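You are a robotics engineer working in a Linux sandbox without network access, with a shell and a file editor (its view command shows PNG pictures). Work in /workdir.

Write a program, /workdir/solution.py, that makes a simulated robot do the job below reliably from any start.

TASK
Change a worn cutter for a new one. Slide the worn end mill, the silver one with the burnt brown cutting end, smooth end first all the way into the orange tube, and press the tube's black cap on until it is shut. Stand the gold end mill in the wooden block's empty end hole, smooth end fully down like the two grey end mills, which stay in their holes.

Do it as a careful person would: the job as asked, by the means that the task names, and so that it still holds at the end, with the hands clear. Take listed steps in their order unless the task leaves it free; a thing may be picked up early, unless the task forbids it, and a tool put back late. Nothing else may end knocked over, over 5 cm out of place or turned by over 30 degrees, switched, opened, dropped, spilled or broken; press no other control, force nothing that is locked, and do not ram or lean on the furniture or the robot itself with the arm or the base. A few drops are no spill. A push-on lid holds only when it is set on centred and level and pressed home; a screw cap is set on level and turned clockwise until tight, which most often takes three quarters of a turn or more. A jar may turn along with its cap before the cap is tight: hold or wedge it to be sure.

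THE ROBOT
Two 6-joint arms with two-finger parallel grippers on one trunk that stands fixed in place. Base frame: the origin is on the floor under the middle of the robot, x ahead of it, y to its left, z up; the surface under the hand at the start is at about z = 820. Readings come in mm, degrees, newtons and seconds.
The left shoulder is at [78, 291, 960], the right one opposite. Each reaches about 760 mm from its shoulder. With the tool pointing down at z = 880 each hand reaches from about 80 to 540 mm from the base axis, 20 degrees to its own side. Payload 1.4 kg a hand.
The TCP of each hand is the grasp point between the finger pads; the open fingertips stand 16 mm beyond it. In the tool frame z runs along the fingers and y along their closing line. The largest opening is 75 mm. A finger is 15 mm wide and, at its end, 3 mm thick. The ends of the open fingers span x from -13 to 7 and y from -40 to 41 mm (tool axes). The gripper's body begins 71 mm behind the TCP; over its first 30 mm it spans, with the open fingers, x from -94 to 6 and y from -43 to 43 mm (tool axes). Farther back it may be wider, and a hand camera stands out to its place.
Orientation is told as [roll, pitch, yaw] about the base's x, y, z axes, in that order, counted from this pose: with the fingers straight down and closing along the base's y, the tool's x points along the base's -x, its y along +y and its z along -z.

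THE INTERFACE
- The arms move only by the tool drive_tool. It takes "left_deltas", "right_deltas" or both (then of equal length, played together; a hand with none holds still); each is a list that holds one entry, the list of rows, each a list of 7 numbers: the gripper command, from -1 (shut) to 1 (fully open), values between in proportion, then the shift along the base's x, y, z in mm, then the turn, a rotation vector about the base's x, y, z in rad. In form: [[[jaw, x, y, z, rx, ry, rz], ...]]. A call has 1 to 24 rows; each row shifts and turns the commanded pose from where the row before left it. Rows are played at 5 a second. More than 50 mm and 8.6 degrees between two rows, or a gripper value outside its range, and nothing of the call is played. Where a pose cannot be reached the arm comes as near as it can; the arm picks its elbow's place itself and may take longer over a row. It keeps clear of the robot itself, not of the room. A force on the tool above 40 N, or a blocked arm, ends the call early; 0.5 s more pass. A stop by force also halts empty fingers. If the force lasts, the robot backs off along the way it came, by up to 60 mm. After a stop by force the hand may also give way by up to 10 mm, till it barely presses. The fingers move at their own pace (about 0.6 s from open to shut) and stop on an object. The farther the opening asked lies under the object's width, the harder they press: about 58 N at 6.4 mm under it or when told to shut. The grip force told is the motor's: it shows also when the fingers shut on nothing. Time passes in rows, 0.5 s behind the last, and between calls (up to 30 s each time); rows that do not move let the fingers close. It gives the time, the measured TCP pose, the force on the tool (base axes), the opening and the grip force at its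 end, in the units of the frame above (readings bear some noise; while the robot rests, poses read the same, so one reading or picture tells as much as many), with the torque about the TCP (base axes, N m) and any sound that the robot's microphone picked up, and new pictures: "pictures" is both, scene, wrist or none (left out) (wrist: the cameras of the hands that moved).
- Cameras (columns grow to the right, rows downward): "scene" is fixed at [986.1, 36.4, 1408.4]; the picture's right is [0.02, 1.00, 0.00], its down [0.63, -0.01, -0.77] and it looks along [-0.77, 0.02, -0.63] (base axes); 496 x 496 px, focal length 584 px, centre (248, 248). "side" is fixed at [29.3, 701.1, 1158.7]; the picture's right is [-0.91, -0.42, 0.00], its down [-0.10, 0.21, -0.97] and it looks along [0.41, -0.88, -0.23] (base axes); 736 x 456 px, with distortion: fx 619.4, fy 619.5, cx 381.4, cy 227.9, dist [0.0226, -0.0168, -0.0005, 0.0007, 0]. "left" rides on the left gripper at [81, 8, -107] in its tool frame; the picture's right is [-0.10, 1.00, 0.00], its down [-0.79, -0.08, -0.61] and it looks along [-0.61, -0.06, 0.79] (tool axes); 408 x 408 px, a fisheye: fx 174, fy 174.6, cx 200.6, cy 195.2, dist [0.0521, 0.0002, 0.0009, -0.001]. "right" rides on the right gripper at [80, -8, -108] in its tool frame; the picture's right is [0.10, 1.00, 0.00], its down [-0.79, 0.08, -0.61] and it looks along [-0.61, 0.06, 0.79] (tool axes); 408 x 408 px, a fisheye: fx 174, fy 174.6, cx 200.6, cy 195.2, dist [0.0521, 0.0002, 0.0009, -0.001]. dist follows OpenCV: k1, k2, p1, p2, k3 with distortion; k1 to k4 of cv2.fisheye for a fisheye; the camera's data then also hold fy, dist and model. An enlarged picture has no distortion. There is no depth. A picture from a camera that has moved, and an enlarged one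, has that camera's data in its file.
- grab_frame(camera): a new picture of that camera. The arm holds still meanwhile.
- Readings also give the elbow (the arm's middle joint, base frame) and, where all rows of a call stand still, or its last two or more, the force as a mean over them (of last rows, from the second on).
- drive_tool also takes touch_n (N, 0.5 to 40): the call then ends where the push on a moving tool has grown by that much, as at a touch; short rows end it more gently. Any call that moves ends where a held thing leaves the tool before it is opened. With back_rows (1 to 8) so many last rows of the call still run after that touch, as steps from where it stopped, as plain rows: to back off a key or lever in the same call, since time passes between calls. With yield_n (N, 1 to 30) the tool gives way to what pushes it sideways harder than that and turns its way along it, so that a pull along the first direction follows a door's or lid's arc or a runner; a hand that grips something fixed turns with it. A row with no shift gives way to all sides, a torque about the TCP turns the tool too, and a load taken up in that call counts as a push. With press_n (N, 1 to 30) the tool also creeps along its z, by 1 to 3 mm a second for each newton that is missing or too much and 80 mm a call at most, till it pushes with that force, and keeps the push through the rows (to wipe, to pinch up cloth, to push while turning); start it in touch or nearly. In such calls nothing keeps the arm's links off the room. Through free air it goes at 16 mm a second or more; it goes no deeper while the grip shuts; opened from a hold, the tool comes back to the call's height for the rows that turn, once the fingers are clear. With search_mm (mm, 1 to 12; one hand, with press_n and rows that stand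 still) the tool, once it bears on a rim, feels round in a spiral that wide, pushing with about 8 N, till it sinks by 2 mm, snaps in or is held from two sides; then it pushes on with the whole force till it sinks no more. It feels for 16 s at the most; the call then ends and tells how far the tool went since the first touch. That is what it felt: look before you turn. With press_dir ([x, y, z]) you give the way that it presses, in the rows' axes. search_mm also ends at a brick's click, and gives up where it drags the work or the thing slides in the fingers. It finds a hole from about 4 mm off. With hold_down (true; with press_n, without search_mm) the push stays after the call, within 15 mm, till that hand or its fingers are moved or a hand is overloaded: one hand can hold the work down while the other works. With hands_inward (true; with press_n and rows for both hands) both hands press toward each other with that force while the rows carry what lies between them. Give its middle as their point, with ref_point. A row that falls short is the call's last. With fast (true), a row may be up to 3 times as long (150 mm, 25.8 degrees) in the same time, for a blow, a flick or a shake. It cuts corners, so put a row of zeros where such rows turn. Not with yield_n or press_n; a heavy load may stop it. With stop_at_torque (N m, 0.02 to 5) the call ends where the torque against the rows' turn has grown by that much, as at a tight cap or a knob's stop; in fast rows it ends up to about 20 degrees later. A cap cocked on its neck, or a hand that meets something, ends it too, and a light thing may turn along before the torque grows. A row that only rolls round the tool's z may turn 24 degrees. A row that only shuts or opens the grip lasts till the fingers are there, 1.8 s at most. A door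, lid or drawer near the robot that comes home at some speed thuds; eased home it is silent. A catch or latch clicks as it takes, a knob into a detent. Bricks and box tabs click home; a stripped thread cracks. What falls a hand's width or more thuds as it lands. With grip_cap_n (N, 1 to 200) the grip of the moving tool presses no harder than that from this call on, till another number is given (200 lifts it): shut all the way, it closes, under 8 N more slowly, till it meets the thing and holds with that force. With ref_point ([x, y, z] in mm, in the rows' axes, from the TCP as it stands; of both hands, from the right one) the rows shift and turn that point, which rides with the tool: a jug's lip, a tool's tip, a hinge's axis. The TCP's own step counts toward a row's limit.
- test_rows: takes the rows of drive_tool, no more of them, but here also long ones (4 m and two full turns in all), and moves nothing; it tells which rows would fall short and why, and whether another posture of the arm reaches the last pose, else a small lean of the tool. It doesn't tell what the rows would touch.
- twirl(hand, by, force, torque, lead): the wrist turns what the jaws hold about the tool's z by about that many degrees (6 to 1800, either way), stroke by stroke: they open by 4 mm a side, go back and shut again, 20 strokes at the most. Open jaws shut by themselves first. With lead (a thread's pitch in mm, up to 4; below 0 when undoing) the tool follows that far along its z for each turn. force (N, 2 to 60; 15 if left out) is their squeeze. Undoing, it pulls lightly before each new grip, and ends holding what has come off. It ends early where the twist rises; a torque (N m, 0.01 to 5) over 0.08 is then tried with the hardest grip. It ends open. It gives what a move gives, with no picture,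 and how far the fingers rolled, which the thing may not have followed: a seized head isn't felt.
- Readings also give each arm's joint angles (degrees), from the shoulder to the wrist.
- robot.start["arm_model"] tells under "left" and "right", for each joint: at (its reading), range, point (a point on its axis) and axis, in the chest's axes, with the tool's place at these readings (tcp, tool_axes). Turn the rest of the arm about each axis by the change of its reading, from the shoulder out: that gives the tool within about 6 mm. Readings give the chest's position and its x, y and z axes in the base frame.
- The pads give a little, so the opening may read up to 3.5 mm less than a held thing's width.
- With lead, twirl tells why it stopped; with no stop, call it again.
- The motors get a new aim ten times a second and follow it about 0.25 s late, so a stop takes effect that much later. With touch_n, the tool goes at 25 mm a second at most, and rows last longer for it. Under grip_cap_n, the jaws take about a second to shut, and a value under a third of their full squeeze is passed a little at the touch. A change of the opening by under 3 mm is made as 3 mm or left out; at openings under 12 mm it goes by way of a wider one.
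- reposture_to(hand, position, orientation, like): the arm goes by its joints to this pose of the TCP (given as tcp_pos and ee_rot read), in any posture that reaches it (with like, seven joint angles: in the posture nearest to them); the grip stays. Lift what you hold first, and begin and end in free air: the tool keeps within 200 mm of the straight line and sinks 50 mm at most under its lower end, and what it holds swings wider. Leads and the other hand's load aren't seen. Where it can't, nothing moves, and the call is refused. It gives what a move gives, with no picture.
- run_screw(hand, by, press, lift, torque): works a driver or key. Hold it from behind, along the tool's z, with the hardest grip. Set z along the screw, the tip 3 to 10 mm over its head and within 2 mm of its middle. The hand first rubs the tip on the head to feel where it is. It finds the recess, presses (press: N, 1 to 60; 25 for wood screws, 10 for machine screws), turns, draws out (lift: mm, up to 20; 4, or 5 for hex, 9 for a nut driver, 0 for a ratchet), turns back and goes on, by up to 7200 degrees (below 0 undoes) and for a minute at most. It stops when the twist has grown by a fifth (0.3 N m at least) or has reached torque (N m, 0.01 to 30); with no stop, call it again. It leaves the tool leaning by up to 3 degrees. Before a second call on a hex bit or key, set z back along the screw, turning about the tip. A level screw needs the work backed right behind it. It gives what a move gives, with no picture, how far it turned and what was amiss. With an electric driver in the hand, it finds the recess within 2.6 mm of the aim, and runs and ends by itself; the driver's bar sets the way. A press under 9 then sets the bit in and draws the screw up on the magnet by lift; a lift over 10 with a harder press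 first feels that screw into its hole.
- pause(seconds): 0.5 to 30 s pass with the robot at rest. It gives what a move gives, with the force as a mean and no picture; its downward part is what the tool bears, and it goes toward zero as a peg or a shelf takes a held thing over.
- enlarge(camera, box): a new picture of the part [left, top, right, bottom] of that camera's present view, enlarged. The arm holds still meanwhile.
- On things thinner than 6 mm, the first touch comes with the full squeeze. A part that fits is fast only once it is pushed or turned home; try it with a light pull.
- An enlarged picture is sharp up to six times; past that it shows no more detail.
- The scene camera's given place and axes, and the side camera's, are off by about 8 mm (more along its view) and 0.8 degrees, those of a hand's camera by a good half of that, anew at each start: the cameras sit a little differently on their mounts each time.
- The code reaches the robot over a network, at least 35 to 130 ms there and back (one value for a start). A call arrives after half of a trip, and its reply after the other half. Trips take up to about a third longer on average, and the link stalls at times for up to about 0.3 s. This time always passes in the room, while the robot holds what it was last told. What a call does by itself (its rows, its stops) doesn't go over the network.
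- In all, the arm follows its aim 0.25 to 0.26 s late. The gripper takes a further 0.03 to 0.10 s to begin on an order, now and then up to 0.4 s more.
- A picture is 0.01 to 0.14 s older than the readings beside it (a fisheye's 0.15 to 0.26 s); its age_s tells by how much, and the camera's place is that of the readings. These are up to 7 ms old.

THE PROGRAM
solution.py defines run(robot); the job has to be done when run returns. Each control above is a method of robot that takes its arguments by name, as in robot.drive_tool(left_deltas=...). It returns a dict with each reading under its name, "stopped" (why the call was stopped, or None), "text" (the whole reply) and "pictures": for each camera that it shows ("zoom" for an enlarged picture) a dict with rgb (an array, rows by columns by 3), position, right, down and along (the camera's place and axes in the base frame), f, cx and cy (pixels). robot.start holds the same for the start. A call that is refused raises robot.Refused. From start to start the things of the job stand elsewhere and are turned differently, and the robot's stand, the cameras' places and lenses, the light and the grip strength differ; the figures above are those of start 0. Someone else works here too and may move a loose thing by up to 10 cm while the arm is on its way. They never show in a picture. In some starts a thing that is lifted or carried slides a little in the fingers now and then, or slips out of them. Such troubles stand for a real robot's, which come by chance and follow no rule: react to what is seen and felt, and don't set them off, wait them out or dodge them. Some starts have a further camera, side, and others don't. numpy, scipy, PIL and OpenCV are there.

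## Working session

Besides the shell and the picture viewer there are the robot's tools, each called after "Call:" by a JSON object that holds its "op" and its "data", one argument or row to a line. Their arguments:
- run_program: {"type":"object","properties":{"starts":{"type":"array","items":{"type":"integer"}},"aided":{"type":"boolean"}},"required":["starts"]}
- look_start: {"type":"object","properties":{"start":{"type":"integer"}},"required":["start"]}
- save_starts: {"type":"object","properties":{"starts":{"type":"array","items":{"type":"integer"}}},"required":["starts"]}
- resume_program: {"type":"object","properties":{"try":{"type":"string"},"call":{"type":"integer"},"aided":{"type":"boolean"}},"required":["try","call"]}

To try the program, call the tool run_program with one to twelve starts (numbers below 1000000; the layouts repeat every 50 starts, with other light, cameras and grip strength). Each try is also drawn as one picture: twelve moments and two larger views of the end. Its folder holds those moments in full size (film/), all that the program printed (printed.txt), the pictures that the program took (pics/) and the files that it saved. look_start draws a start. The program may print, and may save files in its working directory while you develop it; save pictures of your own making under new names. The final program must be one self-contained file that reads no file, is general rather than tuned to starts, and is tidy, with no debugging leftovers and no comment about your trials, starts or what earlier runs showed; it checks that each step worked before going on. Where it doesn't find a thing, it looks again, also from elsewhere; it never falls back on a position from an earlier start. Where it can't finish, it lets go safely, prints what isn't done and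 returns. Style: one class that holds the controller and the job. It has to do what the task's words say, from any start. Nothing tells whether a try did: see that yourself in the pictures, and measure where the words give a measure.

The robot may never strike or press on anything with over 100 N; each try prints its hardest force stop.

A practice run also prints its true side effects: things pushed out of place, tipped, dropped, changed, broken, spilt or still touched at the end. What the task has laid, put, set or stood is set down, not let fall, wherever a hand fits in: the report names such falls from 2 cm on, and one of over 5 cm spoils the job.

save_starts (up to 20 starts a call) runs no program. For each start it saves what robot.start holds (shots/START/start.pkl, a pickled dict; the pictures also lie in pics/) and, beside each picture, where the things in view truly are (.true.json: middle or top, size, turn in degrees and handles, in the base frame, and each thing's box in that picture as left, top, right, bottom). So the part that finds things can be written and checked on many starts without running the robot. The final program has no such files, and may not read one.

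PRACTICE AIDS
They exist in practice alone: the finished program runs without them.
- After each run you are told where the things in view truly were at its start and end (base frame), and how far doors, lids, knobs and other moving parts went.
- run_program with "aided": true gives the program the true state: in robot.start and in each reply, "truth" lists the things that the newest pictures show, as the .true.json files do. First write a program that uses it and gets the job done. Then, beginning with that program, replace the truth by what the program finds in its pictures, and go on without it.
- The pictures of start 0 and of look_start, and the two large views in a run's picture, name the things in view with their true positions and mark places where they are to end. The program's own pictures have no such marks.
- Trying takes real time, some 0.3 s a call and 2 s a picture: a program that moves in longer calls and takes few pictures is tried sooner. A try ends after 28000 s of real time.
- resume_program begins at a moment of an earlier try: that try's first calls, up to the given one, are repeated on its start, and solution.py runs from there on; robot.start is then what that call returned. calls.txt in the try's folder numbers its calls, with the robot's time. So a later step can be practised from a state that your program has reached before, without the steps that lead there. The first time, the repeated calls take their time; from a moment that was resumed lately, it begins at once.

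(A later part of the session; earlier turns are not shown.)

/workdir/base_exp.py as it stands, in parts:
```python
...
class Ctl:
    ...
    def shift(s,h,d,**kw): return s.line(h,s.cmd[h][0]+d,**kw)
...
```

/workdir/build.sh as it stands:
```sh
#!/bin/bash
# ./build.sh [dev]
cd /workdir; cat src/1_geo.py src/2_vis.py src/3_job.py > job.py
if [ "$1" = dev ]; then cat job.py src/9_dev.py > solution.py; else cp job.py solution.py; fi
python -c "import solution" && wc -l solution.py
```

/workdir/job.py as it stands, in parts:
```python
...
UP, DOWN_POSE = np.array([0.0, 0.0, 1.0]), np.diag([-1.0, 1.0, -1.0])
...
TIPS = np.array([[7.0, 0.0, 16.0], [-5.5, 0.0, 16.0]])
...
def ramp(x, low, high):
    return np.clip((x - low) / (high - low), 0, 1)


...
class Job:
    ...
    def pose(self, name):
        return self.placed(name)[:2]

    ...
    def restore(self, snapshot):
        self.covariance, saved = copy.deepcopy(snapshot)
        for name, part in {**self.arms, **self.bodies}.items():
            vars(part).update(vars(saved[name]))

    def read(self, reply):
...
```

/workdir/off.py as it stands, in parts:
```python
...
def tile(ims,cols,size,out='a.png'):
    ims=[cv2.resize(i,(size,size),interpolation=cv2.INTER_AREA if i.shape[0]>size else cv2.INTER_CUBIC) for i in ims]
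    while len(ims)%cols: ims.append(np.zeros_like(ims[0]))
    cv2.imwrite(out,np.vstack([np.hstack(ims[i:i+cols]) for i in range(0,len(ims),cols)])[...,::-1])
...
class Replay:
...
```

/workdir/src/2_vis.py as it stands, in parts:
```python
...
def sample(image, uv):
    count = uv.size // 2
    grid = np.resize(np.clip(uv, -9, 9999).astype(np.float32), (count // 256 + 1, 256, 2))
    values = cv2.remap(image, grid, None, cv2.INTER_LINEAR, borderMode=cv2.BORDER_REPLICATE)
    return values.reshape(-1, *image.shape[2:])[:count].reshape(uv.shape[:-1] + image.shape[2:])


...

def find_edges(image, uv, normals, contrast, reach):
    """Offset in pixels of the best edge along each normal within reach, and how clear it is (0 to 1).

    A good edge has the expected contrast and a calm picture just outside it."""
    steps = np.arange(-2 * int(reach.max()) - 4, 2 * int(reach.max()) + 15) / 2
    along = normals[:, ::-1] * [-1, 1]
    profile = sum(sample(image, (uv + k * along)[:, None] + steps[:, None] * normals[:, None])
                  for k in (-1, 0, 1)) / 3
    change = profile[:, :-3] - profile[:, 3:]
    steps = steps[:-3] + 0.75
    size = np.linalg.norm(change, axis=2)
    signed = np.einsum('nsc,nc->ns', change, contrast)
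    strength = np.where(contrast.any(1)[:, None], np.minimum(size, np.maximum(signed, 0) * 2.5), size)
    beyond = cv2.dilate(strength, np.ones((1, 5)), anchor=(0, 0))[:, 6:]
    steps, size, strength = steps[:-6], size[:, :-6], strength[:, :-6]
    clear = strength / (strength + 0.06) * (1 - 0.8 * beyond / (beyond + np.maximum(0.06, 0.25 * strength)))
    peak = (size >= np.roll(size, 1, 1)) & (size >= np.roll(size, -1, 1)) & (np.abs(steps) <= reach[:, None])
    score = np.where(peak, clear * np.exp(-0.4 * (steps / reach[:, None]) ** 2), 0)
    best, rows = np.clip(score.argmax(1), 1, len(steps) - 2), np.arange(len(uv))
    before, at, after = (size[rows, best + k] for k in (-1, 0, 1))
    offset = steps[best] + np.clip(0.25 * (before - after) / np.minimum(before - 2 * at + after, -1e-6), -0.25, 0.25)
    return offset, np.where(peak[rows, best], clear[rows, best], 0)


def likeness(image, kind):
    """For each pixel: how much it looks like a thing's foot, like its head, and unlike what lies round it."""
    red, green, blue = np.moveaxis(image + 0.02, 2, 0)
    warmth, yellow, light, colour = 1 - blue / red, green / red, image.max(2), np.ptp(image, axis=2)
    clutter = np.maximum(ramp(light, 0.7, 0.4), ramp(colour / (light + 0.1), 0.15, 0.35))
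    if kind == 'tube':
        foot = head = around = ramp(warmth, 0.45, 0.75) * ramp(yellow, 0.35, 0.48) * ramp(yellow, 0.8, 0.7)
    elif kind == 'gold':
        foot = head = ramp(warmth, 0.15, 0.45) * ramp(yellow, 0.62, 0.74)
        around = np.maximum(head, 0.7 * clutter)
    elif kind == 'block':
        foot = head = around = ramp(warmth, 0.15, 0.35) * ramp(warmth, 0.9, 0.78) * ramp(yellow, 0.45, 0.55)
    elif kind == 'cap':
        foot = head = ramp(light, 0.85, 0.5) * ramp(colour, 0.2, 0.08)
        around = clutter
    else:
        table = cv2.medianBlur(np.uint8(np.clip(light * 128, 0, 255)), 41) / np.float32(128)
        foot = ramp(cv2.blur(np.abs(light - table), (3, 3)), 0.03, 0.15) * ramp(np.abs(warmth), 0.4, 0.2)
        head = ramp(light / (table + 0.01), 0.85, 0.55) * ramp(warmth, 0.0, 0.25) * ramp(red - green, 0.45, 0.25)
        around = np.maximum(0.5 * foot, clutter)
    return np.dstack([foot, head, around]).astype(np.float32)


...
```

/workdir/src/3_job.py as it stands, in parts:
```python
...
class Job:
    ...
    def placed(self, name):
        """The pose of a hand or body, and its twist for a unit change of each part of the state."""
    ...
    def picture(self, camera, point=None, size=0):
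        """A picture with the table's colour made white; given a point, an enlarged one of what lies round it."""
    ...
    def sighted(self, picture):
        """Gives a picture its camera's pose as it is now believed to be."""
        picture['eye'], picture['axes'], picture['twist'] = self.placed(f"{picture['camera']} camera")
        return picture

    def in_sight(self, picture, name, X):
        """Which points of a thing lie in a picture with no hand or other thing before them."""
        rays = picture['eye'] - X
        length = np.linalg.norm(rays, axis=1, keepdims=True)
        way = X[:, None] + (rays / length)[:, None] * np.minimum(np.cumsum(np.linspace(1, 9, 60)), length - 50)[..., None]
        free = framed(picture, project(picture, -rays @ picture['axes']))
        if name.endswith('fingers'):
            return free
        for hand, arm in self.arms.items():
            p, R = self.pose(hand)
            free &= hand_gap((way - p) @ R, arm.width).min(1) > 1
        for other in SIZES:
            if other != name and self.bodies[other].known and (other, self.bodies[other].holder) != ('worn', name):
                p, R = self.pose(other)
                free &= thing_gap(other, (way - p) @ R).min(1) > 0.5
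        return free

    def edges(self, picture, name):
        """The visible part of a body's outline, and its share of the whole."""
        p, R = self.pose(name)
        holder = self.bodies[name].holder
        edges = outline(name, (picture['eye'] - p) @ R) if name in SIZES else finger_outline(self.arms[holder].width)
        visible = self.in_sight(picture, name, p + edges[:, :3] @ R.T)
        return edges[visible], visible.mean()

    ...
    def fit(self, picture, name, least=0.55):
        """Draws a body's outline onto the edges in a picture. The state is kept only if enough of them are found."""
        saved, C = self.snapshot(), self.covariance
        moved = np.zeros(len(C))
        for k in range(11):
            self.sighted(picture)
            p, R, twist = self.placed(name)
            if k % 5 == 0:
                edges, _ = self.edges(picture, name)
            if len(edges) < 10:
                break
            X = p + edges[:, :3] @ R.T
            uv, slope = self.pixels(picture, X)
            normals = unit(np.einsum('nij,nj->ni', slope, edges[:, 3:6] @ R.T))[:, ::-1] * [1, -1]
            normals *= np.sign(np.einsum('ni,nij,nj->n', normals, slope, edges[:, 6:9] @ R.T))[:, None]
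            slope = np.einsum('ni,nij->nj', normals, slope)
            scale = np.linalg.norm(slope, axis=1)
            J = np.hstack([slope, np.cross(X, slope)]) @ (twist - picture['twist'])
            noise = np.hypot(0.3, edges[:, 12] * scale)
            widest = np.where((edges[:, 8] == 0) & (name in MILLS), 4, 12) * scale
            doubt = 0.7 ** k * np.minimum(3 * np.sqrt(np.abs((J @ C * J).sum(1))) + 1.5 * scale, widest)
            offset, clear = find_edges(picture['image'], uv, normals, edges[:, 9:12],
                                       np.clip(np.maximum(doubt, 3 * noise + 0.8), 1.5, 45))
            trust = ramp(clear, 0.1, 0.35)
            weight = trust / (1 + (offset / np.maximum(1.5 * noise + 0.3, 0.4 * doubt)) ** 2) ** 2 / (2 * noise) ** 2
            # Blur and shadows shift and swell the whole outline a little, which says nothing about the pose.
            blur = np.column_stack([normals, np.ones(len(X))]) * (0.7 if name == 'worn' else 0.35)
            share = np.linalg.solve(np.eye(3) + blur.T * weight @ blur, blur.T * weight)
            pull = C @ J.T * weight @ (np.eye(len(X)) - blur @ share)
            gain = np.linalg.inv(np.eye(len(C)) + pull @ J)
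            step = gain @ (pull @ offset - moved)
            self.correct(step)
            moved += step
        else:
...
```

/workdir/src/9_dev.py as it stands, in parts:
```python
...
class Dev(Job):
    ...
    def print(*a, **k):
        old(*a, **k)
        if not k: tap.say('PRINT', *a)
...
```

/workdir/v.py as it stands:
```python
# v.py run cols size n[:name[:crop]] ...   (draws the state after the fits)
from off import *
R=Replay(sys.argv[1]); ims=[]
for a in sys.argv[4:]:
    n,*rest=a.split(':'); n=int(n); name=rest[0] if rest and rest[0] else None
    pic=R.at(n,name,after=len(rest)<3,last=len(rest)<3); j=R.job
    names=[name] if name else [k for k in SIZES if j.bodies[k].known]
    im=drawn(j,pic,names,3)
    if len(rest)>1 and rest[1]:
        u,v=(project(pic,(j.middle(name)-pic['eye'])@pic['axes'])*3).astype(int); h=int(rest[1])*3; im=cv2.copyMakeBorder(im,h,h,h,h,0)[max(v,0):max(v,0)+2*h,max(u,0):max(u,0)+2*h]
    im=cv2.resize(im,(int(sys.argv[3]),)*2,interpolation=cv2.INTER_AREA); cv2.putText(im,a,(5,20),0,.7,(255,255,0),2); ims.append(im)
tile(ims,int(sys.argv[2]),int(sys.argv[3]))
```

```bash
cd /workdir; grep -v -E "survey|inspect" runs/021_start0/trace.txt | cut -c1-170 | head -120
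```

```text
[4 2s]   glide left [ 205.9  212.8 1040. ] err [ 9.7 -3.5 -2. ]
[6 8s]   glide right [ 173.3 -173.3 1040. ] err [10.9  8.2 -1.6]
[8 13s]   adopt scene cap True [560.   0. 829.] -> [349.7  17.6 829. ] 0
[9 13s]   adopt scene tube True [560.   0. 866.] -> [471.6  68.1 866. ] 0
[10 13s]   adopt scene block True [560.   0. 838.] -> [610.5 130.3 838. ] 89
[11 13s]   adopt scene gold True [560.   0. 826.] -> [447.9 157.6 826. ] 0
[12 13s]   adopt scene gold True [448.3 159.5 826. ] -> [448.3 159.5 826. ] 180
[12 13s]   adopt scene worn True [560.   0. 826.] -> [335.5 110.1 826. ] 182
[15 23s]   settle 1 err [-0.9  0.9 -0.8] sag [0.02, 0.03, -0.16, -0.08, 0.0, 0.02]
[24 42s]   settle 1 err [ 0.2 -0.1 -2. ] sag [0.02, -0.15, -0.13, 0.07, 0.02, 0.09]
[31 54s] PICK worn {'hand': 'left', 'along': 42, 'heading': 180, 'tilt': 22, 'opening': 26, 'ease': 15.25}
[35 62s]   glide left [332.  106.1 867.5] err [-0.7 -0.4 -0.8]
[36 65s]   settle 1 err [-0.2  0.3  0.3] sag [0.01, -0.03, -0.01, -0.32, -0.05, 0.02]
[37 65s]   fit FAILED left worn 72 [0.28, 0.25]
[38 67s]   glide left [331.8 106.4 967.5] err [ 2.1  0.1 -0.6]
[39 67s]   adopt scene worn True [332.5 106.1 826. ] -> [330.4 201.6 826. ] 202
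[40 67s]  picked False 26.0
[40 67s] PICK worn {'hand': 'left', 'along': 42, 'heading': 180, 'tilt': 12, 'opening': 26, 'ease': 15.25}
[44 72s]   glide left [323.9 200.4 867.1] err [ 0.7 -1.1 -0.1]
[45 76s]   settle 1 err [ 1.  -0.1 -0.4] sag [-0.01, -0.26, 0.19, -0.36, -0.14, 0.05]
[47 78s]   glide left [322.9 199.5 838.6] err [-0.2 -0.4  0.6]
[50 82s]   glide left [323.5 199.1 854.1] err [ 1.1 -0.6  0.9]
[50 82s]  picked True 10.6
[50 82s] LAY [370.1 114.4 826. ] 90
[51 84s]   glide left [324.5 198.5 969.3] err [0.5 0.5 0.3]
[56 94s]   glide left [370.1 156.4 857.1] err [-0.2 -1.2 -1.3]
[57 97s]   settle 1 err [ 0.7 -1.2 -0.7] sag [-0.09, -0.26, 0.07, 0.02, -0.12, -0.07]
[58 99s]   glide left [370.1 156.4 838.6] err [-1.1  0.4 -0.6]
[61 103s]   glide left [370.1 156.4 862.1] err [-1.1  0.3  1.3]
[62 106s]   glide left [369.  156.7 967.1] err [-1.6  0.4  1.9]
[63 106s] PICK worn {'hand': 'left', 'along': 80.0, 'heading': 0, 'tilt': -30, 'opening': 28, 'ease': 15.25}
[68 118s]   glide left [369.4 194.8 866.6] err [-2.5  1.4  2.5]
[69 121s]   settle 1 err [-1.7  0.2  1.5] sag [-0.04, -0.05, 0.02, -0.33, -0.1, 0.05]
[70 121s]   fit FAILED left worn 72 [0.52, 0.51]
[71 123s]   glide left [367.7 195.  966.6] err [ 0.1 -0.   1.1]
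[72 123s]  picked False 27.7
[72 123s] PICK worn {'hand': 'left', 'along': 80.0, 'heading': 0, 'tilt': -30, 'opening': 28, 'ease': 15.25}
[76 127s]   glide left [369.6 194.4 866.6] err [-0.2 -0.1 -0.7]
[77 130s]   settle 1 err [ 0.2 -0.  -0.5] sag [-0.02, -0.08, -0.06, -0.15, -0.04, 0.05]
[78 130s]   fit FAILED left worn 72 [0.48, 0.46]
[79 133s]   glide left [369.8 194.4 966.6] err [-0.6 -0.   1.7]
[80 133s]  picked False 27.7
[80 133s] PICK worn {'hand': 'left', 'along': 80.0, 'heading': 0, 'tilt': -30, 'opening': 28, 'ease': 15.25}
[84 137s]   glide left [369.8 194.2 866.6] err [-0.1 -0.1  0. ]
[85 140s]   settle 1 err [-1.1  0.9 -0.6] sag [0.05, -0.02, -0.18, -0.23, -0.19, 0.05]
[87 142s]   glide left [370.1 195.3 838.1] err [-0.5  0.2 -0.4]
[88 142s]   fit FAILED left worn 72 [0.45, 0.41]
[90 146s]   glide left [369.6 195.5 852.6] err [ 0.8 -0.7  1. ]
[90 146s]  picked True 11.1
[91 149s]   glide left [370.4 194.9 967.7] err [ 0.5 -0.3  0.9]
[100 162s]   glide left [ 465.7   73.  1013. ] err [-0.6  1.   0.1]
[101 165s]   settle 1 err [ 0.1 -0.1  1.9] sag [0.03, 0.19, -0.4, 0.19, -0.24, 0.03]
[103 165s]  MEASURE landing [2.55, -3.22] h 22.2 slant 3.7 held [62.7  0.1 51.8] [-0.86, -0.003, -0.51] True
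[105 172s]   settle 2 err [-0.7 -0.1 -0.3] sag [-0.07, 0.02, -0.51, 0.25, -0.26, 0.03]
[107 172s]   fit FAILED right worn 61 [0.8, 0.15]
[107 172s]  MEASURE landing [-0.48, 0.15] h 8.4 slant 1.1 held [62.8  0.1 52. ] [-0.86, -0.002, -0.51] True
[114 178s] DIP worn True [-1.2  0.4 -7. ]
[115 182s]   glide left [465.2  72.  928.8] err [0.4 1.  0.9]
[119 188s]   glide left [469.6  70.3 959.4] err [0.8 0.5 2.9]
[120 190s]   glide left [470.4  70.9 992.9] err [ 1.  -0.5  3.8]
[120 190s] PICK cap {'hand': 'left', 'along': 0, 'heading': -45, 'tilt': 20, 'opening': 48, 'ease': np.float64(14.84965864329661)}
[125 202s]   glide left [347.3  14.6 867.4] err [ 0.5 -1.3  0.1]
[126 205s]   settle 1 err [ 0.  -0.   0.5] sag [-0.0, 0.1, -0.55, 0.29, -0.11, 0.0]
[128 207s]   glide left [347.   14.8 838.9] err [-0.6  1.   1.4]
[131 212s]   glide left [347.1  15.7 853.5] err [0.2 0.1 1.1]
[131 212s]  picked True 30.8
[132 214s]   glide left [347.3  15.8 968.6] err [-0.8  1.6  1.7]
[140 224s]   glide left [474.3  67.9 952.6] err [-0.9  0.  -1.5]
[141 227s]   settle 1 err [-1.5 -0.7 -0.8] sag [-0.06, 0.09, -0.63, 0.2, 0.09, 0.09]
[143 227s]  MEASURE landing [-0.84, -1.95] h 19.9 slant 2.5 held [ 2.8 -0.1 19.3] [-0.334, -0.005, -0.943] True
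[147 240s]   settle 4 err [ 0.2  0.3 -1.2] sag [-0.04, 0.27, -0.74, 0.22, -0.22, 0.07]
[149 240s]  MEASURE landing [0.63, 0.22] h 8.2 slant 1.3 held [ 2.7 -0.1 19.3] [-0.333, -0.006, -0.943] True
[155 259s]  trim 6 [-0.16, -0.08]
[157 259s]  MEASURE landing [-0.21, 0.01] h 9.7 slant 1.2 held [ 2.8 -0.1 19.2] [-0.333, -0.007, -0.943] True
[167 269s] DIP cap True [ -1.2   0.8 -11.4]
[171 275s]   glide left [470.8  69.  943.4] err [ 0.9 -0.5  0.8]
[172 277s]   glide left [471.7  68.5 967.4] err [ 0.8 -0.1  1.1]
[176 289s]   adopt right tube True [475.5  66.8 866.2] -> [524.4 331.4 908.2] 0
[177 289s]   fit FAILED right cap 52 [0.43, 0.32]
[182 302s]   settle 4 err [ 0.6 -0.3  3. ] sag [0.03, 0.94, -1.65, 0.78, -0.01, 0.03]
[184 302s] DEPTH cap 13.58 [ 0.7 -0.  78.4] 0.4
[185 306s] ['heard: snap']
[187 312s]   settle 3 err [ 0.7 -0.7 -0.1] sag [0.01, 0.62, -1.61, 0.7, 0.01, -0.05]
[189 312s] DEPTH cap 14.86 [ 0.4  0.1 77.1] 0.7
[190 315s]   glide left [479.   65.8 932.5] err [1.1 0.  1.9]
[207 330s] ['stops so far: 1', 'stopped in row 1 (left hand): the arm was blocked (hand on something outside); the commanded pose is now the measured one']
[207 330s] PRINT Setback: the left arm was stopped: stopped in row 1 (left hand): the arm was blocked (hand on something outside); the commanded pose is now the measured 
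[207 330s] RECOVER
[208 332s] ['stops so far: 1']
[208 332s]   glide left [482.5  64.3 967.2] err [  0.9  -0.8 -18.7]
[209 333s] ['stops so far: 1']
[209 333s]   glide left [483.4  63.5 967.2] err [  9.2  -5.9 -32. ]
[210 338s] ['stops so far: 1']
[211 344s] ['stops so far: 1']
[212 344s]   fit FAILED scene cap 52 [0.17, 0.13]
[212 344s]   adopt scene tube True [476.1  67.1 866.2] -> [332.2 193.1 906.3] 0
[213 344s]   fit FAILED scene cap 52 [0.31, 0.31]
[214 349s] ['stops so far: 1']
[215 349s]   fit FAILED left cap 52 [0.46, 0.39]
[215 349s]   adopt left tube False [476.1  67.1 866.2] -> [593.2 324.  906.3] 0
[216 354s] ['stops so far: 1']
[217 359s] ['stops so far: 1']
[218 359s]   adopt right tube True [476.   67.  866.2] -> [796.2 369.2 906.3] 0
[219 359s]   fit FAILED right cap 52 [0.35, 0.25]
[220 364s] ['stops so far: 1']
[221 370s] ['stops so far: 1']
[222 371s] ['stops so far: 1']
[223 371s]   adopt left tube True [476.   67.  866.2] -> [ 750.2 -351.5  906.3] 0
[224 371s]   fit FAILED left cap 52 [0.34, 0.25]
[225 376s] ['stops so far: 1']
[226 377s] ['stops so far: 1']
[227 383s] ['stops so far: 1']
[228 384s] ['stops so far: 1']
[229 384s]   adopt right tube True [476.   67.1 866.2] -> [564.  148.9 906.3] 0
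[230 384s]   fit FAILED right cap 52 [0.6, 0.51]
[230 384s]   adopt right tube True [476.   67.1 866.2] -> [489.1 310.9 906.3] 0
[231 384s]   fit FAILED right cap 52 [0.41, 0.27]
[232 390s] ['stops so far: 1']
[233 390s] ['stops so far: 1']
[234 394s] ['stops so far: 1']
```

```bash
cd /workdir && grep -E "FAILED|adopt|PICK|LAY|DIP|MEASURE|trim|DEPTH|heard|PRINT|short" runs/021_start3/trace.txt | cut -c1-150 | head -70
```

```text
[8 12s]   adopt scene cap True [560.   0. 829.] -> [350.2  11.2 829. ] 0
[9 12s]   adopt scene tube True [560.   0. 866.] -> [ 381.3 -119.   866. ] 0
[10 12s]   adopt scene block True [560.   0. 838.] -> [615.9 112.3 838. ] 89
[11 12s]   adopt scene gold True [560.   0. 826.] -> [451.7 144.1 826. ] -1
[12 12s]   adopt scene gold True [452.  144.9 826. ] -> [452.  144.9 826. ] 180
[12 12s]   adopt scene worn True [560.   0. 826.] -> [336.8  93.2 826. ] 178
[13 12s]   fit FAILED scene worn 72 [0.73, 0.43]
[17 22s]   adopt scene worn True [560.   0. 826.] -> [336.6  92.1 826. ] 179
[32 54s] PICK worn {'hand': 'left', 'along': 42, 'heading': 180, 'tilt': 12, 'opening': 26, 'ease': 15.25}
[42 71s] LAY [378.3 150.6 826. ] 75
[55 95s]   fit FAILED left tube 61 [0.01, 0.03]
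[55 95s] PICK worn {'hand': 'left', 'along': 80.0, 'heading': 0, 'tilt': -25, 'opening': 28, 'ease': np.float64(14.645274103793874)}
[78 132s]  MEASURE landing [-0.3, -1.5] h 17.8 slant 2.4 held [66.5 -0.1 45.7] [-0.901, 0.002, -0.433] True
[82 138s]  MEASURE landing [0.34, -0.66] h 8.9 slant 0.8 held [66.6 -0.1 45.8] [-0.904, 0.001, -0.428] True
[89 146s] DIP worn True [ 0.4  0.5 -5.2]
[96 158s] PICK cap {'hand': 'right', 'along': 0, 'heading': 45, 'tilt': 20, 'opening': 48, 'ease': np.float64(15.298222746723333)}
[114 188s]   fit FAILED right block 84 [0.53, 0.42]
[114 188s]   fit FAILED right block 73 [0.36, 0.36]
[114 188s]   adopt right block False [623.6 125.9 838. ] -> [663.8  93.2 838. ] 40
[114 188s]   fit FAILED right block 73 [0.36, 0.36]
[114 188s]   adopt right block False [623.6 125.9 838. ] -> [662.9  92.3 838. ] 40
[119 193s]   fit FAILED left tube 0 [0, 0]
[119 193s]   fit FAILED left cap 0 [0, 0]
[119 193s]  MEASURE landing [1.98, 0.36] h 21.6 slant 3.5 held [ 3.3 -0.  19.2] [-0.341, 0.001, -0.94] True
[122 196s]   fit FAILED left tube 0 [0, 0]
[122 196s]   fit FAILED left cap 0 [0, 0]
[122 196s]  MEASURE landing [0.38, -0.87] h 9.7 slant 1.8 held [ 3.3  0.  19.3] [-0.337, 0.0, -0.942] True
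[125 206s]  trim 3 [0.16, -0.24]
[127 206s]   fit FAILED left tube 0 [0, 0]
[127 206s]   fit FAILED left cap 0 [0, 0]
[127 206s]  MEASURE landing [0.57, -0.67] h 9.4 slant 1.9 held [ 3.2  0.  19.3] [-0.335, -0.0, -0.942] True
[132 222s]  trim 5 [0.18, -0.03]
[134 222s]   fit FAILED left tube 0 [0, 0]
[134 222s]   fit FAILED left cap 0 [0, 0]
[134 222s]  MEASURE landing [0.18, -0.0] h 9.5 slant 1.9 held [ 3.2  0.  19.4] [-0.333, -0.0, -0.943] True
[144 232s] DIP cap True [ -1.5  -0.5 -12.6]
[152 241s]   fit FAILED right block 96 [0.24, 0.19]
[152 241s]   adopt right block False [623.4 125.8 838. ] -> [635.8 106.8 838. ] 69
[152 241s]   fit FAILED right block 96 [0.24, 0.19]
[152 241s]   adopt right block False [623.4 125.8 838. ] -> [635.5 106.1 838. ] 70
[156 248s]   fit FAILED left tube 0 [0, 0]
[156 248s]   fit FAILED left cap 0 [0, 0]
[156 248s] DEPTH cap 13.31 [-0.2 -0.1 78.7] 0.1
[159 251s]   fit FAILED left tube 0 [0, 0]
[159 251s]   fit FAILED left cap 0 [0, 0]
[159 251s] DEPTH cap 13.22 [-0.2 -0.1 78.8] 0.2
[166 259s] ['heard: snap']
[170 264s]   fit FAILED left tube 0 [0, 0]
[170 264s]   fit FAILED left cap 0 [0, 0]
[171 264s] DEPTH cap 14.3 [-0.2 -0.2 77.7] 0.2
[171 264s] PICK gold {'hand': 'left', 'along': 42, 'heading': 180, 'tilt': 22, 'opening': 26, 'ease': 15.25}
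[184 290s] LAY [455.2  53.7 826. ] 165
[198 313s] PICK gold {'hand': 'right', 'along': 75.0, 'heading': 0, 'tilt': -20, 'opening': 28, 'ease': np.float64(13.119197688526471)}
[204 331s]   fit FAILED right block 70 [0.4, 0.27]
[204 331s]   fit FAILED right block 70 [0.55, 0.41]
[204 331s]   adopt right block False [623.4 126.2 838. ] -> [612.5 127.7 838. ] 93
[204 331s]   adopt right block True [623.4 126.2 838. ] -> [612.7 127.8 838. ] 93
[205 331s]   fit FAILED right block 92 [0.42, 0.29]
[208 337s]   fit FAILED right gold 72 [0.03, 0.05]
[210 339s]   adopt scene gold True [415.8  62.4 826. ] -> [378.1  11.8 826. ] 143
[211 339s] PICK gold {'hand': 'left', 'along': 42, 'heading': 180, 'tilt': 34, 'opening': 26, 'ease': 15.25}
[225 373s] LAY [419.2   0.7 826. ] 165
[238 393s] PICK gold {'hand': 'right', 'along': 75.0, 'heading': 0, 'tilt': -20, 'opening': 28, 'ease': np.float64(13.117296575700317)}
[266 447s]  MEASURE landing [0.81, -0.21] h 16.6 slant 1.3 held [66.2  0.4 39.9] [-0.936, -0.004, -0.352] True
[272 460s]  MEASURE landing [0.73, -0.21] h 6.4 slant 0.6 held [66.3  0.4 39.7] [-0.937, -0.004, -0.35] True
[273 464s]  trim 1 [0.15, -0.0]
[275 464s]  MEASURE landing [0.3, 0.06] h 6.4 slant 0.4 held [66.3  0.3 39.7] [-0.936, -0.003, -0.351] True
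[282 471s] DIP gold False [ 0.1  0.7 -0.9]
[287 479s]  MEASURE landing [-0.31, -0.64] h 9.8 slant 0.7 held [66.2  0.3 39.8] [-0.937, -0.003, -0.35] True
[293 499s]  trim 6 [0.11, -0.15]
```

```bash
cd /workdir && cat > t_press.py <<'E'
from off import *
R=Replay(sys.argv[1]); a,b=int(sys.argv[2]),int(sys.argv[3]); j=R.job
for m in R.D['moves']:
    n,hand,q0,aims,q,sag,droop,load=m
    if a<=n<=b:
        f=max((f for f in R.D['fits'] if f[0]<n),key=lambda f:f[0]); j.restore(f[4]); r=R.log[n-1][2]; j.read(r)
        p,M=j.pose(hand); top=j.pose('cap')[0]+18*UP
        print(n,hand[0],'tip',p+M@TIPS[0]-top,'F',np.array(r[hand+'_wrist_force']),'q',q,'aim-q',(aims[-1]-q).round(1),'snap' if 'snap' in r['text'] else '', r['stopped'] or '')
E
python t_press.py 021_start0 173 209; python t_press.py 021_start3 153 170
```

```text
173 r tip [-287.4 -475.2   53.8] F [ 0.6  1.4 -2.5] q [-40.8 -25.  109.9  77.   92.7   0.5] aim-q [ 0.3  0.1 -0.6  0.3  0.3  0.4]  
174 l tip [ -4.3   2.5 -16. ] F [-10.5   5.3  -4.6] q [30.1 50.7 32.4 76.9 90.1  5.8] aim-q [ 0.1  1.9 -3.4  2.9  0.2  0. ]  
175 r tip [-180.4 -141.5   38.5] F [2.4 0.6 2. ] q [ 41.7 -26.9 130.8  20.   93.4   0.7] aim-q [-0.4 -0.4  0.4 -0.3 -0.4 -0.1]  
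179 l tip [-0.2 -0.1 18.2] F [ 3.2 -1.5  1.3] q [30.1 48.7 39.5 72.3 89.8  5.7] aim-q [ 0.1  0.8 -1.7  0.7  0.1  0.1]  
180 l tip [ 1.2 -1.  21.4] F [-6.1  4.  -2.9] q [30.2 48.8 38.4 72.7 89.9  5.6] aim-q [ 0.   1.  -1.3  0.6  0.1  0.1]  
181 l tip [ 0.5 -0.2 13.9] F [ 4.8 -3.   2.1] q [30.2 49.4 39.2 72.3 90.   5.7] aim-q [ 0.1  0.7 -2.   1.   0.2  0.1]  
182 l tip [ 0.7 -0.2 20.9] F [ 2.9 -2.4  2.1] q [30.2 48.9 38.4 72.9 90.3  5.8] aim-q [ 0.   1.  -1.6  0.7 -0.1 -0. ]  
185 l tip [-0.4  0.9  4.1] F [ 6.1 -2.5  1.4] q [30.1 48.2 44.  69.2 90.4  5.7] aim-q [ 0.   0.7 -2.5  1.3 -0.2 -0. ] snap 
186 l tip [ 0.  -0.5 12.6] F [-5.   2.6 -2.8] q [30.1 48.  42.4 70.2 90.1  5.7] aim-q [ 0.   0.7 -1.5  0.5  0.1 -0.1]  
187 l tip [ 0.7 -0.7  9.9] F [ 4.2 -1.2  1.2] q [30.2 48.  43.  69.6 90.3  5.6] aim-q [ 0.   0.6 -1.6  0.7  0.  -0.1]  
190 l tip [ 1.2 -0.   1.9] F [ 7.1 -4.9  2.4] q [30.1 46.6 47.7 66.1 90.2  5.5] aim-q [ 0.1  0.2 -1.1  0.5  0.1  0. ]  
191 l tip [1.1 0.2 1. ] F [ 3.1 -1.3  4.1] q [30.  46.7 47.9 66.  90.1  5.6] aim-q [ 0.1  0.9 -0.7  0.8  0.1 -0. ]  
192 l tip [ 1.7 -0.1  0.1] F [ 6.1 -3.2  6.6] q [30.  46.5 48.4 65.4 90.1  5.6] aim-q [ 0.1  1.8 -0.8  1.6  0.   0. ]  
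193 l tip [ 0.8  0.3 -0.4] F [ 5.6 -2.8  7.4] q [30.1 46.1 49.2 65.  90.2  5.5] aim-q [ 0.1  2.4 -0.3  1.7 -0.   0.1]  
194 l tip [ 0.   0.6 -1.2] F [ 1.6 -0.8  6.4] q [30.  46.1 49.4 65.  90.   5.5] aim-q [0.1 3.1 0.  1.9 0.2 0. ]  
195 l tip [ 0.4  0.6 -1.7] F [ 2.4 -1.5 10.2] q [30.  46.3 49.1 65.2 90.1  5.6] aim-q [ 0.1  3.8  0.4  2.2  0.1 -0.1]  
196 l tip [-0.4  0.7 -2.4] F [-1.9  1.   9.6] q [30.1 46.4 49.1 65.3 90.1  5.6] aim-q [0.  4.5 0.7 2.4 0.  0. ]  
197 l tip [-0.4  0.7 -3. ] F [-1.5  0.6 11.2] q [30.1 46.5 49.  65.4 90.1  5.6] aim-q [ 0.1  5.3  0.6  2.9  0.1 -0. ]  
198 l tip [-0.1  0.  -3.6] F [-1.1  0.6 14.6] q [30.1 46.7 48.8 65.4 90.1  5.6] aim-q [ 0.   5.9  1.1  3.2  0.1 -0.1]  
199 l tip [-0.3  0.6 -4.2] F [-6.1  2.3 14.3] q [30.1 47.  48.4 65.8 90.1  5.6] aim-q [ 0.1  6.2  2.1  2.8  0.1 -0. ]  
200 l tip [-0.   0.1 -4.8] F [-3.3  1.7 16.1] q [30.1 47.6 47.6 66.3 90.1  5.6] aim-q [ 0.   6.8  2.5  2.9  0.1 -0.1]  
201 l tip [-0.   0.5 -5.5] F [-2.   1.1 20.2] q [30.1 47.8 47.2 66.6 90.   5.6] aim-q [ 0.1  7.5  2.8  3.   0.2 -0.1]  
202 l tip [-0.7  0.9 -7.2] F [-1.4  0.5 22.2] q [30.  47.9 47.4 66.5 90.   5.6] aim-q [ 0.1  8.4  2.5  3.3  0.2 -0.1]  
203 l tip [-0.7  0.9 -8. ] F [-5.1  2.6 21.6] q [30.1 48.3 47.  66.9 90.1  5.6] aim-q [ 0.   9.1  3.   3.   0.1 -0.1]  
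204 l tip [-0.9  0.3 -8.6] F [-4.6  2.7 24.4] q [30.1 48.7 46.4 67.3 90.1  5.6] aim-q [-0.   9.7  3.5  2.8  0.2 -0. ]  
205 l tip [ -0.9  -0.2 -10.9] F [-1.2  0.4 27. ] q [30.2 49.4 45.7 67.7 90.   5.5] aim-q [-0.  10.   4.1  2.6  0.2 -0.1]  
206 l tip [ -0.9   0.6 -14.2] F [-5.3  3.8 25.2] q [30.1 50.  45.3 67.9 90.   5.5] aim-q [ 0.  10.7  4.2  2.2  0.3 -0.2]  
207 l tip [ 3.2 -1.2  0.5] F [-1.5  0.9  3.5] q [30.1 48.5 44.7 67.7 90.1  5.6] aim-q [ 0.   2.1 -1.   0.9 -0.1 -0.1]  stopped in row 1 (left hand): the arm was blocked (hand on something outside); the commanded pose is now the measured one
208 l tip [ 3.9 -1.9 16.1] F [-10.9   5.1  -5.5] q [30.1 53.4 31.9 76.7 90.1  5.5] aim-q [-0.   2.5 -8.9  5.5  0.  -0. ]  
209 l tip [13.3 -7.9  2.8] F [-11.3   7.3  -4.2] q [30.1 56.3 29.6 75.5 90.   5.5] aim-q [ -0.    5.2 -17.5  13.1   0.1  -0.1]  
153 r tip [-0.7  0.4 16.4] F [1.1 0.1 0.4] q [27.6 25.7 79.7 63.8 87.8 -1.1] aim-q [-0.  -0.4  0.1 -0.1 -0.1 -0.1]  
154 r tip [ 0.1  0.6 17.5] F [1.9 0.6 0.1] q [27.4 25.5 79.9 63.5 87.6 -1.1] aim-q [ 0.  -0.3 -0.   0.2  0.1 -0.1]  
157 r tip [-0.8 -0.3  9.9] F [-3.2 -1.7 -1.1] q [27.4 25.5 81.4 62.3 87.8 -1.2] aim-q [ 0.  -0.4  0.1 -0.1  0.  -0.1]  
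160 r tip [0.7 0.2 1.9] F [1.8 1.3 2.7] q [27.4 25.5 83.  60.3 87.8 -1.2] aim-q [ 0.  -0.4  1.1 -0.8 -0.1 -0. ]  
161 r tip [-0.  -0.   1.9] F [ 1.  -0.4  2.3] q [27.4 25.5 83.1 60.4 87.8 -1.2] aim-q [ 0.   0.1  0.6 -0.1  0.   0. ]  
162 r tip [-0.1 -0.2  1.4] F [-4.8 -2.4  1.5] q [27.4 25.6 83.1 60.4 87.6 -1.3] aim-q [0.1 0.6 0.8 0.1 0.1 0. ]  
163 r tip [-0.4 -0.4  1.2] F [-1.7 -0.7  3.8] q [27.4 25.6 83.1 60.5 87.8 -1.3] aim-q [-0.   1.2  1.1  0.1 -0.1 -0.1]  
164 r tip [ 0.3 -0.4  0.8] F [2.1 0.5 7.7] q [27.4 25.6 83.2 60.3 87.7 -1.3] aim-q [0.1 1.8 1.3 0.4 0.  0. ]  
165 r tip [-0.2 -0.2  0.4] F [-0.1  0.5  9. ] q [27.4 25.7 83.2 60.3 87.7 -1.3] aim-q [0.1 2.2 1.9 0.3 0.1 0. ]  
166 r tip [-0.2 -0.7 -0.9] F [ 3.   2.9 13.1] q [27.3 25.6 83.5 60.  87.6 -1.4] aim-q [0.1 2.9 1.8 0.6 0.1 0. ] snap 
167 r tip [-0.5 -0.7 -1.3] F [-0.9 -0.5 12.1] q [27.4 25.8 83.4 60.2 87.8 -1.3] aim-q [ 0.   3.3  2.6  0.2 -0.1 -0.1]  
168 r tip [ 0.5 -0.1  0.5] F [0.2 0.7 1. ] q [27.3 25.7 83.1 60.3 87.6 -1.3] aim-q [ 0.1 -0.3  0.4 -0.1  0.1 -0. ]  
169 r tip [ 0.4  0.2 24.6] F [-3.3 -1.5 -1.9] q [27.4 25.8 77.5 66.  87.7 -1.3] aim-q [ 0.1  0.3 -0.5  0.5  0.3  0.1]  
```

```bash
cd /workdir && awk -F'[][ ]' '$2>=262' runs/021_start3/trace.txt | cut -c1-150 | grep -v -E "survey" | head -60; python v.py 021_start0 4 380 70:worn 78:worn 88:worn 107:worn; cp a.png b.png; python v.py 021_start3 4 380 274 275 152:block:70 204:block:70; python -c "
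import cv2,numpy as np
cv2.imwrite('a.png',np.vstack([cv2.imread('b.png'),cv2.imread('a.png')]))"
```

```text
[262 440s]   glide right [617.3  60.  953.6] err [-1.5 -0.2 -0.6]
[264 447s]   settle 2 err [-0.1 -0.  -0.1] sag [-0.02, -0.35, 0.01, -0.23, 0.11, 0.04]
[265 447s]  inspect right block[ 3.5  6.7 -0. ] gold[2.3 5.3 1. ] cert 0.16 cert 3.03
[266 447s]  inspect left block[ 3.6  6.4 -0. ] gold[3.2 6.8 0.1] cert 0.16 cert 3.03
[266 447s]  MEASURE landing [0.81, -0.21] h 16.6 slant 1.3 held [66.2  0.4 39.9] [-0.936, -0.004, -0.352] True
[270 460s]   settle 4 err [ 0.5 -0.2 -1.6] sag [0.01, -0.83, 0.05, 0.07, 0.25, -0.0]
[271 460s]  inspect right block[ 3.5  6.3 -0. ] gold[3.3 6.3 0. ] cert 0.16 cert 3.03
[272 460s]  inspect left block[ 3.4  6.3 -0. ] gold[ 3.2  6.3 -0.1] cert 0.16 cert 3.03
[272 460s]  MEASURE landing [0.73, -0.21] h 6.4 slant 0.6 held [66.3  0.4 39.7] [-0.937, -0.004, -0.35] True
[273 464s]  trim 1 [0.15, -0.0]
[274 464s]  inspect right block[ 3.3  6.2 -0. ] gold[ 2.9  6.3 -0. ] cert 0.16 cert 3.03
[275 464s]  inspect left block[ 3.3  6.1 -0. ] gold[ 2.9  6.4 -0.2] cert 0.16 cert 3.03
[275 464s]  MEASURE landing [0.3, 0.06] h 6.4 slant 0.4 held [66.3  0.3 39.7] [-0.936, -0.003, -0.351] True
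[282 471s] DIP gold False [ 0.1  0.7 -0.9]
[283 473s]   glide right [616.   58.1 945.7] err [-0.4  0.1 -1.2]
[285 479s]   settle 2 err [-0.2 -0.7  1. ] sag [-0.04, -0.58, 0.16, -0.17, -0.05, -0.1]
[286 479s]  inspect right block[ 3.3  6.2 -0. ] gold[3.3 6.8 0.4] cert 0.16 cert 3.03
[287 479s]  inspect left block[ 3.3  6.2 -0. ] gold[3.4 7.  0.3] cert 0.16 cert 3.03
[287 479s]  MEASURE landing [-0.31, -0.64] h 9.8 slant 0.7 held [66.2  0.3 39.8] [-0.937, -0.003, -0.35] True
[293 499s]  trim 6 [0.11, -0.15]
[294 499s]  inspect right block[ 3.3  6.3 -0. ] gold[2.9 6.4 0.1] cert 0.16 cert 3.03
[295 499s]  inspect left block[ 3.4  6.2 -0. ] gold[3.  6.4 0.1] cert 0.16 cert 3.03
[295 499s]  MEASURE landing [0.17, -0.37] h 11.6 slant 0.8 held [66.2  0.3 39.8] [-0.937, -0.002, -0.349] True
[304 508s] DIP gold True [ 0.2  0.2 -5. ]
[305 510s]   glide right [615.6  57.7 903.9] err [1.4 0.5 3.8]
[306 511s]   glide right [615.6  57.7 903.9] err [0.1 1.5 2.5]
[307 512s]   glide right [615.6  57.7 903.9] err [ 1.6 -0.3  1.9]
[311 518s]   glide right [619.5  57.8 935. ] err [1.3 1.3 0.3]
[312 520s]   glide right [ 620.8   59.1 1013.5] err [1.5 0.6 1.4]
[313 520s]  inspect scene block[ 3.9  6.5 -0. ] gold[4.8 6.6 0. ] cert 0.16 cert 3.03
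[314 520s]  inspect left block[ 3.9  6.5 -0. ] gold[5.1 6.4 1. ] cert 0.16 cert 3.03
[315 520s]  inspect right block[ 3.7  6.3 -0. ] gold[4.5 6.5 1.2] cert 0.16 cert 3.03
[315 520s] DEPTH gold 27.21 [-56.8  -0.9   8.8] 0.3
[318 533s] END errors [-0.8  0.7 -1.5  2.2  0.3 -1.3 -0.  -0.   0.   0.  -0.   0. ] [ 1.1 -0.1 -0.5 -0.1  2.3  1.2  0.   0.  -0.  -0.   0.  -0. ]
```

View /workdir/a.png

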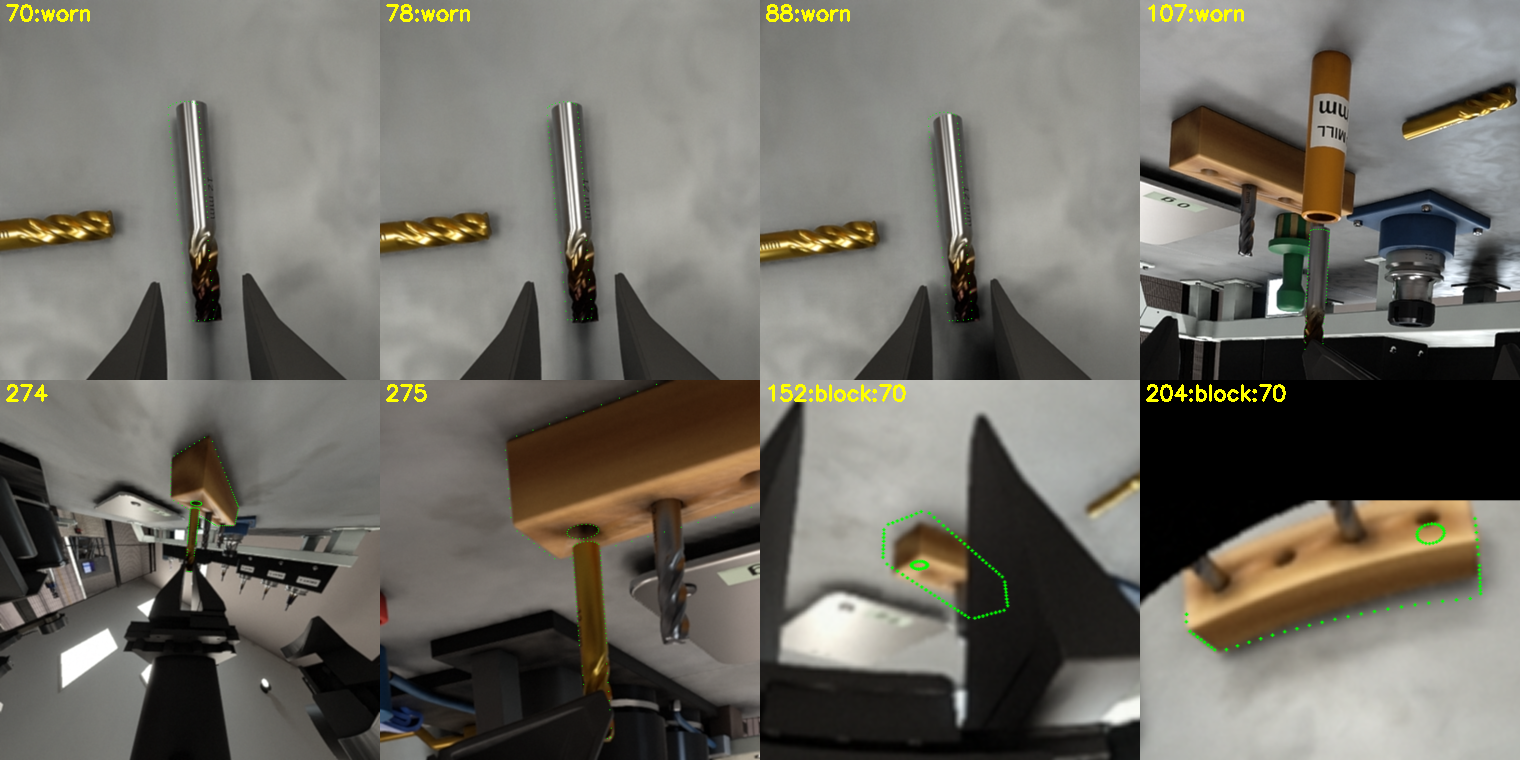

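```bash
cd /workdir && python - <<'E'
p='src/2_vis.py'; s=open(p).read()
a=s.index("def find_edges("); b=s.index("def likeness(")
s=s[:a]+'''def find_edges(image, uv, normals, contrast, reach):
    """The offsets in pixels of the six clearest edges along each normal, and how clear they are (0 to 1).

    A clear edge has the expected contrast and a calm picture just outside it."""
    steps = np.arange(-2 * int(reach) - 4, 2 * int(reach) + 15) / 2
    along = normals[:, ::-1] * [-1, 1]
    profile = sum(sample(image, (uv + k * along)[:, None] + steps[:, None] * normals[:, None])
                  for k in (-1, 0, 1)) / 3
    change = profile[:, :-3] - profile[:, 3:]
    size = np.linalg.norm(change, axis=2)
    signed = np.einsum('nsc,nc->ns', change, contrast)
    strength = np.where(contrast.any(1)[:, None], np.minimum(size, np.maximum(signed, 0) * 2.5), size)
    beyond = cv2.dilate(strength, np.ones((1, 5)), anchor=(0, 0))[:, 7:-1]
    steps, strength = steps[1:-10] + 0.75, strength[:, 1:-7]
    before, at, after = size[:, :-8], size[:, 1:-7], size[:, 2:-6]
    clear = strength / (strength + 0.06) * (1 - 0.8 * beyond / (beyond + np.maximum(0.06, 0.25 * strength)))
    clear *= (at >= before) & (at > after)
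    offsets = steps + np.clip(0.25 * (before - after) / np.minimum(before - 2 * at + after, -1e-6), -0.25, 0.25)
    best = np.argsort(-clear, axis=1)[:, :6]
    return np.take_along_axis(offsets, best, 1), np.take_along_axis(clear, best, 1)


def agree(offsets, clear, modes, tolerance):
    """Picks for each point of an outline the edge that suits the best joint shift of all, out of a mix of modes.

    Gives each edge's offset, its clearness, and how far it lies from that shift."""
    random = np.random.default_rng(0)
    worth = np.float32(0.7 * ramp(clear, 0.1, 0.35) + 0.4 * clear)
    mixes = np.zeros((1, modes.shape[1]))
    for spread in (1.3, 0.5, 0.25, 0.12, 0.05):
        mixes = np.vstack([mixes, mixes[np.arange(500) % len(mixes)] + spread * random.normal(size=(500, mixes.shape[1]))])
        misses = np.float32(offsets - (mixes @ modes.T)[..., None])
        width = np.float32(np.hypot(tolerance, 0.2 * spread * np.linalg.norm(modes, axis=1)))[:, None]
        merit = worth / (1 + (misses / width) ** 2 / 2) ** 2
        order = np.argsort(0.4 * (mixes ** 2).sum(1) - merit.max(2).sum(1))
        mixes = mixes[order[:25]]
    chosen = np.arange(len(offsets)), merit[order[0]].argmax(1)
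    return offsets[chosen], clear[chosen], misses[order[0]][chosen]


'''+s[b:]
open(p,'w').write(s)
p='src/3_job.py'; s=open(p).read()
def rep(a,b):
    global s
    assert s.count(a)==1,a
    s=s.replace(a,b)
rep("""        for k in range(11):
            self.sighted(picture)
            p, R, twist = self.placed(name)
            if k % 5 == 0:
""","""        for doubt in (1, 0.4, 0.1, 0.02):
            self.sighted(picture)
            p, R, twist = self.placed(name)
            if doubt > 0.1:
""")
a=s.index("            widest = np.where("); b=s.index("            # Blur and shadows")
s=s[:a]+'''            variances, modes = np.linalg.eigh(J @ C @ J.T)
            spreads = np.minimum(np.sqrt(np.abs(variances[-6:])), 3 * np.linalg.norm(scale))
            modes = doubt * modes[:, -6:] * spreads
            reach = np.clip((3 * np.linalg.norm(modes, axis=1) + 4 * noise).max(), 4, 50)
            offset, clear, miss = agree(*find_edges(picture['image'], uv, normals, edges[:, 9:12], reach),
                                        modes, noise + 0.25)
            trust = ramp(clear, 0.1, 0.35)
            weight = trust / (1 + (miss / (1.5 * noise + 0.3)) ** 2) ** 2 / (2 * noise) ** 2
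'''+s[b:]
rep("""        way = X[:, None] + (rays / length)[:, None] * np.minimum(np.cumsum(np.linspace(1, 9, 60)), length - 50)[..., None]
""","""        steps = np.hstack([np.tile(np.cumsum(np.linspace(1, 9, 60)), (len(X), 1)), length - np.arange(54, 160, 4)])
        way = X[:, None] + (rays / length)[:, None] * np.clip(steps, 1, length - 50)[..., None]
""")
open(p,'w').write(s)
E
./build.sh dev
cat > t_fit.py <<'E'
# re-runs logged fits with the present code
from off import *
from multiprocessing import Pool
def one(run):
    R=Replay(run); j=R.job; out=[]; F=R.D['fits']; cnt=[0,0,0,0]; t0=time.time(); D=[]
    for n,name,ok,before,after,white in F:
        k,kw,r=R.log[n-1]; j.restore(before)
        pic=dict(list(r['pictures'].values())[0],camera=kw['camera']); pic['image']=np.float32(pic['rgb']/white); j.quality=(0,0)
        new=j.fit(j.sighted(pic),name); cnt[2*ok+new]+=1
        def rel():
            e,ax=j.pose(pic['camera']+' camera'); return (j.pose(name)[0]-e)@ax
        a=rel(); j.restore(after); d=a-rel()
        if new!=ok or (ok and np.linalg.norm(d[:2])>(0.7 if k=='enlarge' else 2)): out.append(f"{n} {k[0]} {kw['camera']} {name} {ok}->{new} q{np.round(j.quality,2).tolist()} d{d}")
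    return f'{run} {cnt} {(time.time()-t0)/len(F):.3f}s/fit\n'+'\n'.join(out)
print(*Pool(2).map(one,sys.argv[1:]),sep='\n')
E
export OMP_NUM_THREADS=1; python t_fit.py 021_start0 021_start3 2>&1 | head -80
```

```text
1417 solution.py
021_start0 [36, 15, 1, 273] 0.078s/fit
12 e scene gold True->True q[0.8, 0.71] d[-0.   1.  -0.9]
19 g left tube True->True q[0.77, 0.73] d[-0.2 -2.9  3.8]
70 e left worn False->True q[0.83, 0.79] d[ 3.1  0.  -0.4]
78 e left worn False->True q[0.85, 0.81] d[1.8 0.2 0.2]
86 e left worn True->True q[0.77, 0.64] d[ 5.2 -0.   3. ]
88 e left worn False->True q[0.82, 0.78] d[1.9 0.5 0.4]
177 e right cap False->True q[0.68, 0.65] d[ 4.7  0.  12.5]
218 g right cap True->True q[0.56, 0.48] d[-15.3   0.    3. ]
230 e right cap False->True q[0.6, 0.51] d[0.7 0.7 1.4]
235 g left cap False->True q[0.58, 0.47] d[15.6 -3.  -5.8]
239 e right cap False->True q[0.6, 0.52] d[3.2 1.3 2.9]
246 g right cap False->True q[0.9, 0.64] d[-5.6  2.2  7.8]
261 g right cap False->True q[0.64, 0.61] d[  0.6 -14.8 -46. ]
272 e right cap False->True q[0.61, 0.55] d[-0.   0.8  2.1]
276 g left cap True->False q[0.49, 0.38] d[ 2.9  3.6 10.9]
281 e right cap False->True q[0.67, 0.6] d[2.3 1.1 1.9]
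292 g left cap True->True q[0.75, 0.6] d[ -9.4  -6.1 -20.7]
293 e left cap False->True q[0.6, 0.49] d[-3.   2.4  6.1]
316 e right cap False->True q[0.56, 0.54] d[0.6 0.3 0.9]
325 e right cap False->True q[0.61, 0.52] d[2.7 1.2 2.5]
324 g right cap False->True q[0.55, 0.51] d[-4.9  3.8 12.9]
331 g right cap True->True q[0.84, 0.57] d[18.4  0.  -3.4]
335 g left cap True->True q[0.72, 0.56] d[ -7.9  -7.7 -25.1]
021_start3 [19, 6, 0, 204] 0.078s/fit
13 e scene worn False->True q[0.85, 0.71] d[ 0.7  0.8 -0.6]
22 g left tube True->True q[0.69, 0.64] d[ 1.5  2.7 -3.2]
35 g left tube True->True q[0.77, 0.74] d[ 1.5  1.8 -3.7]
114 g right block False->True q[0.86, 0.79] d[-1.1  0.3  0.3]
152 g right block False->True q[0.78, 0.73] d[14.6  5.2  5. ]
152 g right block False->True q[0.76, 0.7] d[15.1  5.6  5.4]
204 g right block False->True q[0.68, 0.49] d[ 0.3 -2.2 -8.6]
204 g right block False->True q[0.71, 0.52] d[ -0.7 -10.2  -5.3]
204 g right block True->True q[0.71, 0.52] d[-2.  -6.  -2.5]
266 e left block True->True q[0.6, 0.53] d[ 0.3 -0.7 -0.6]
```

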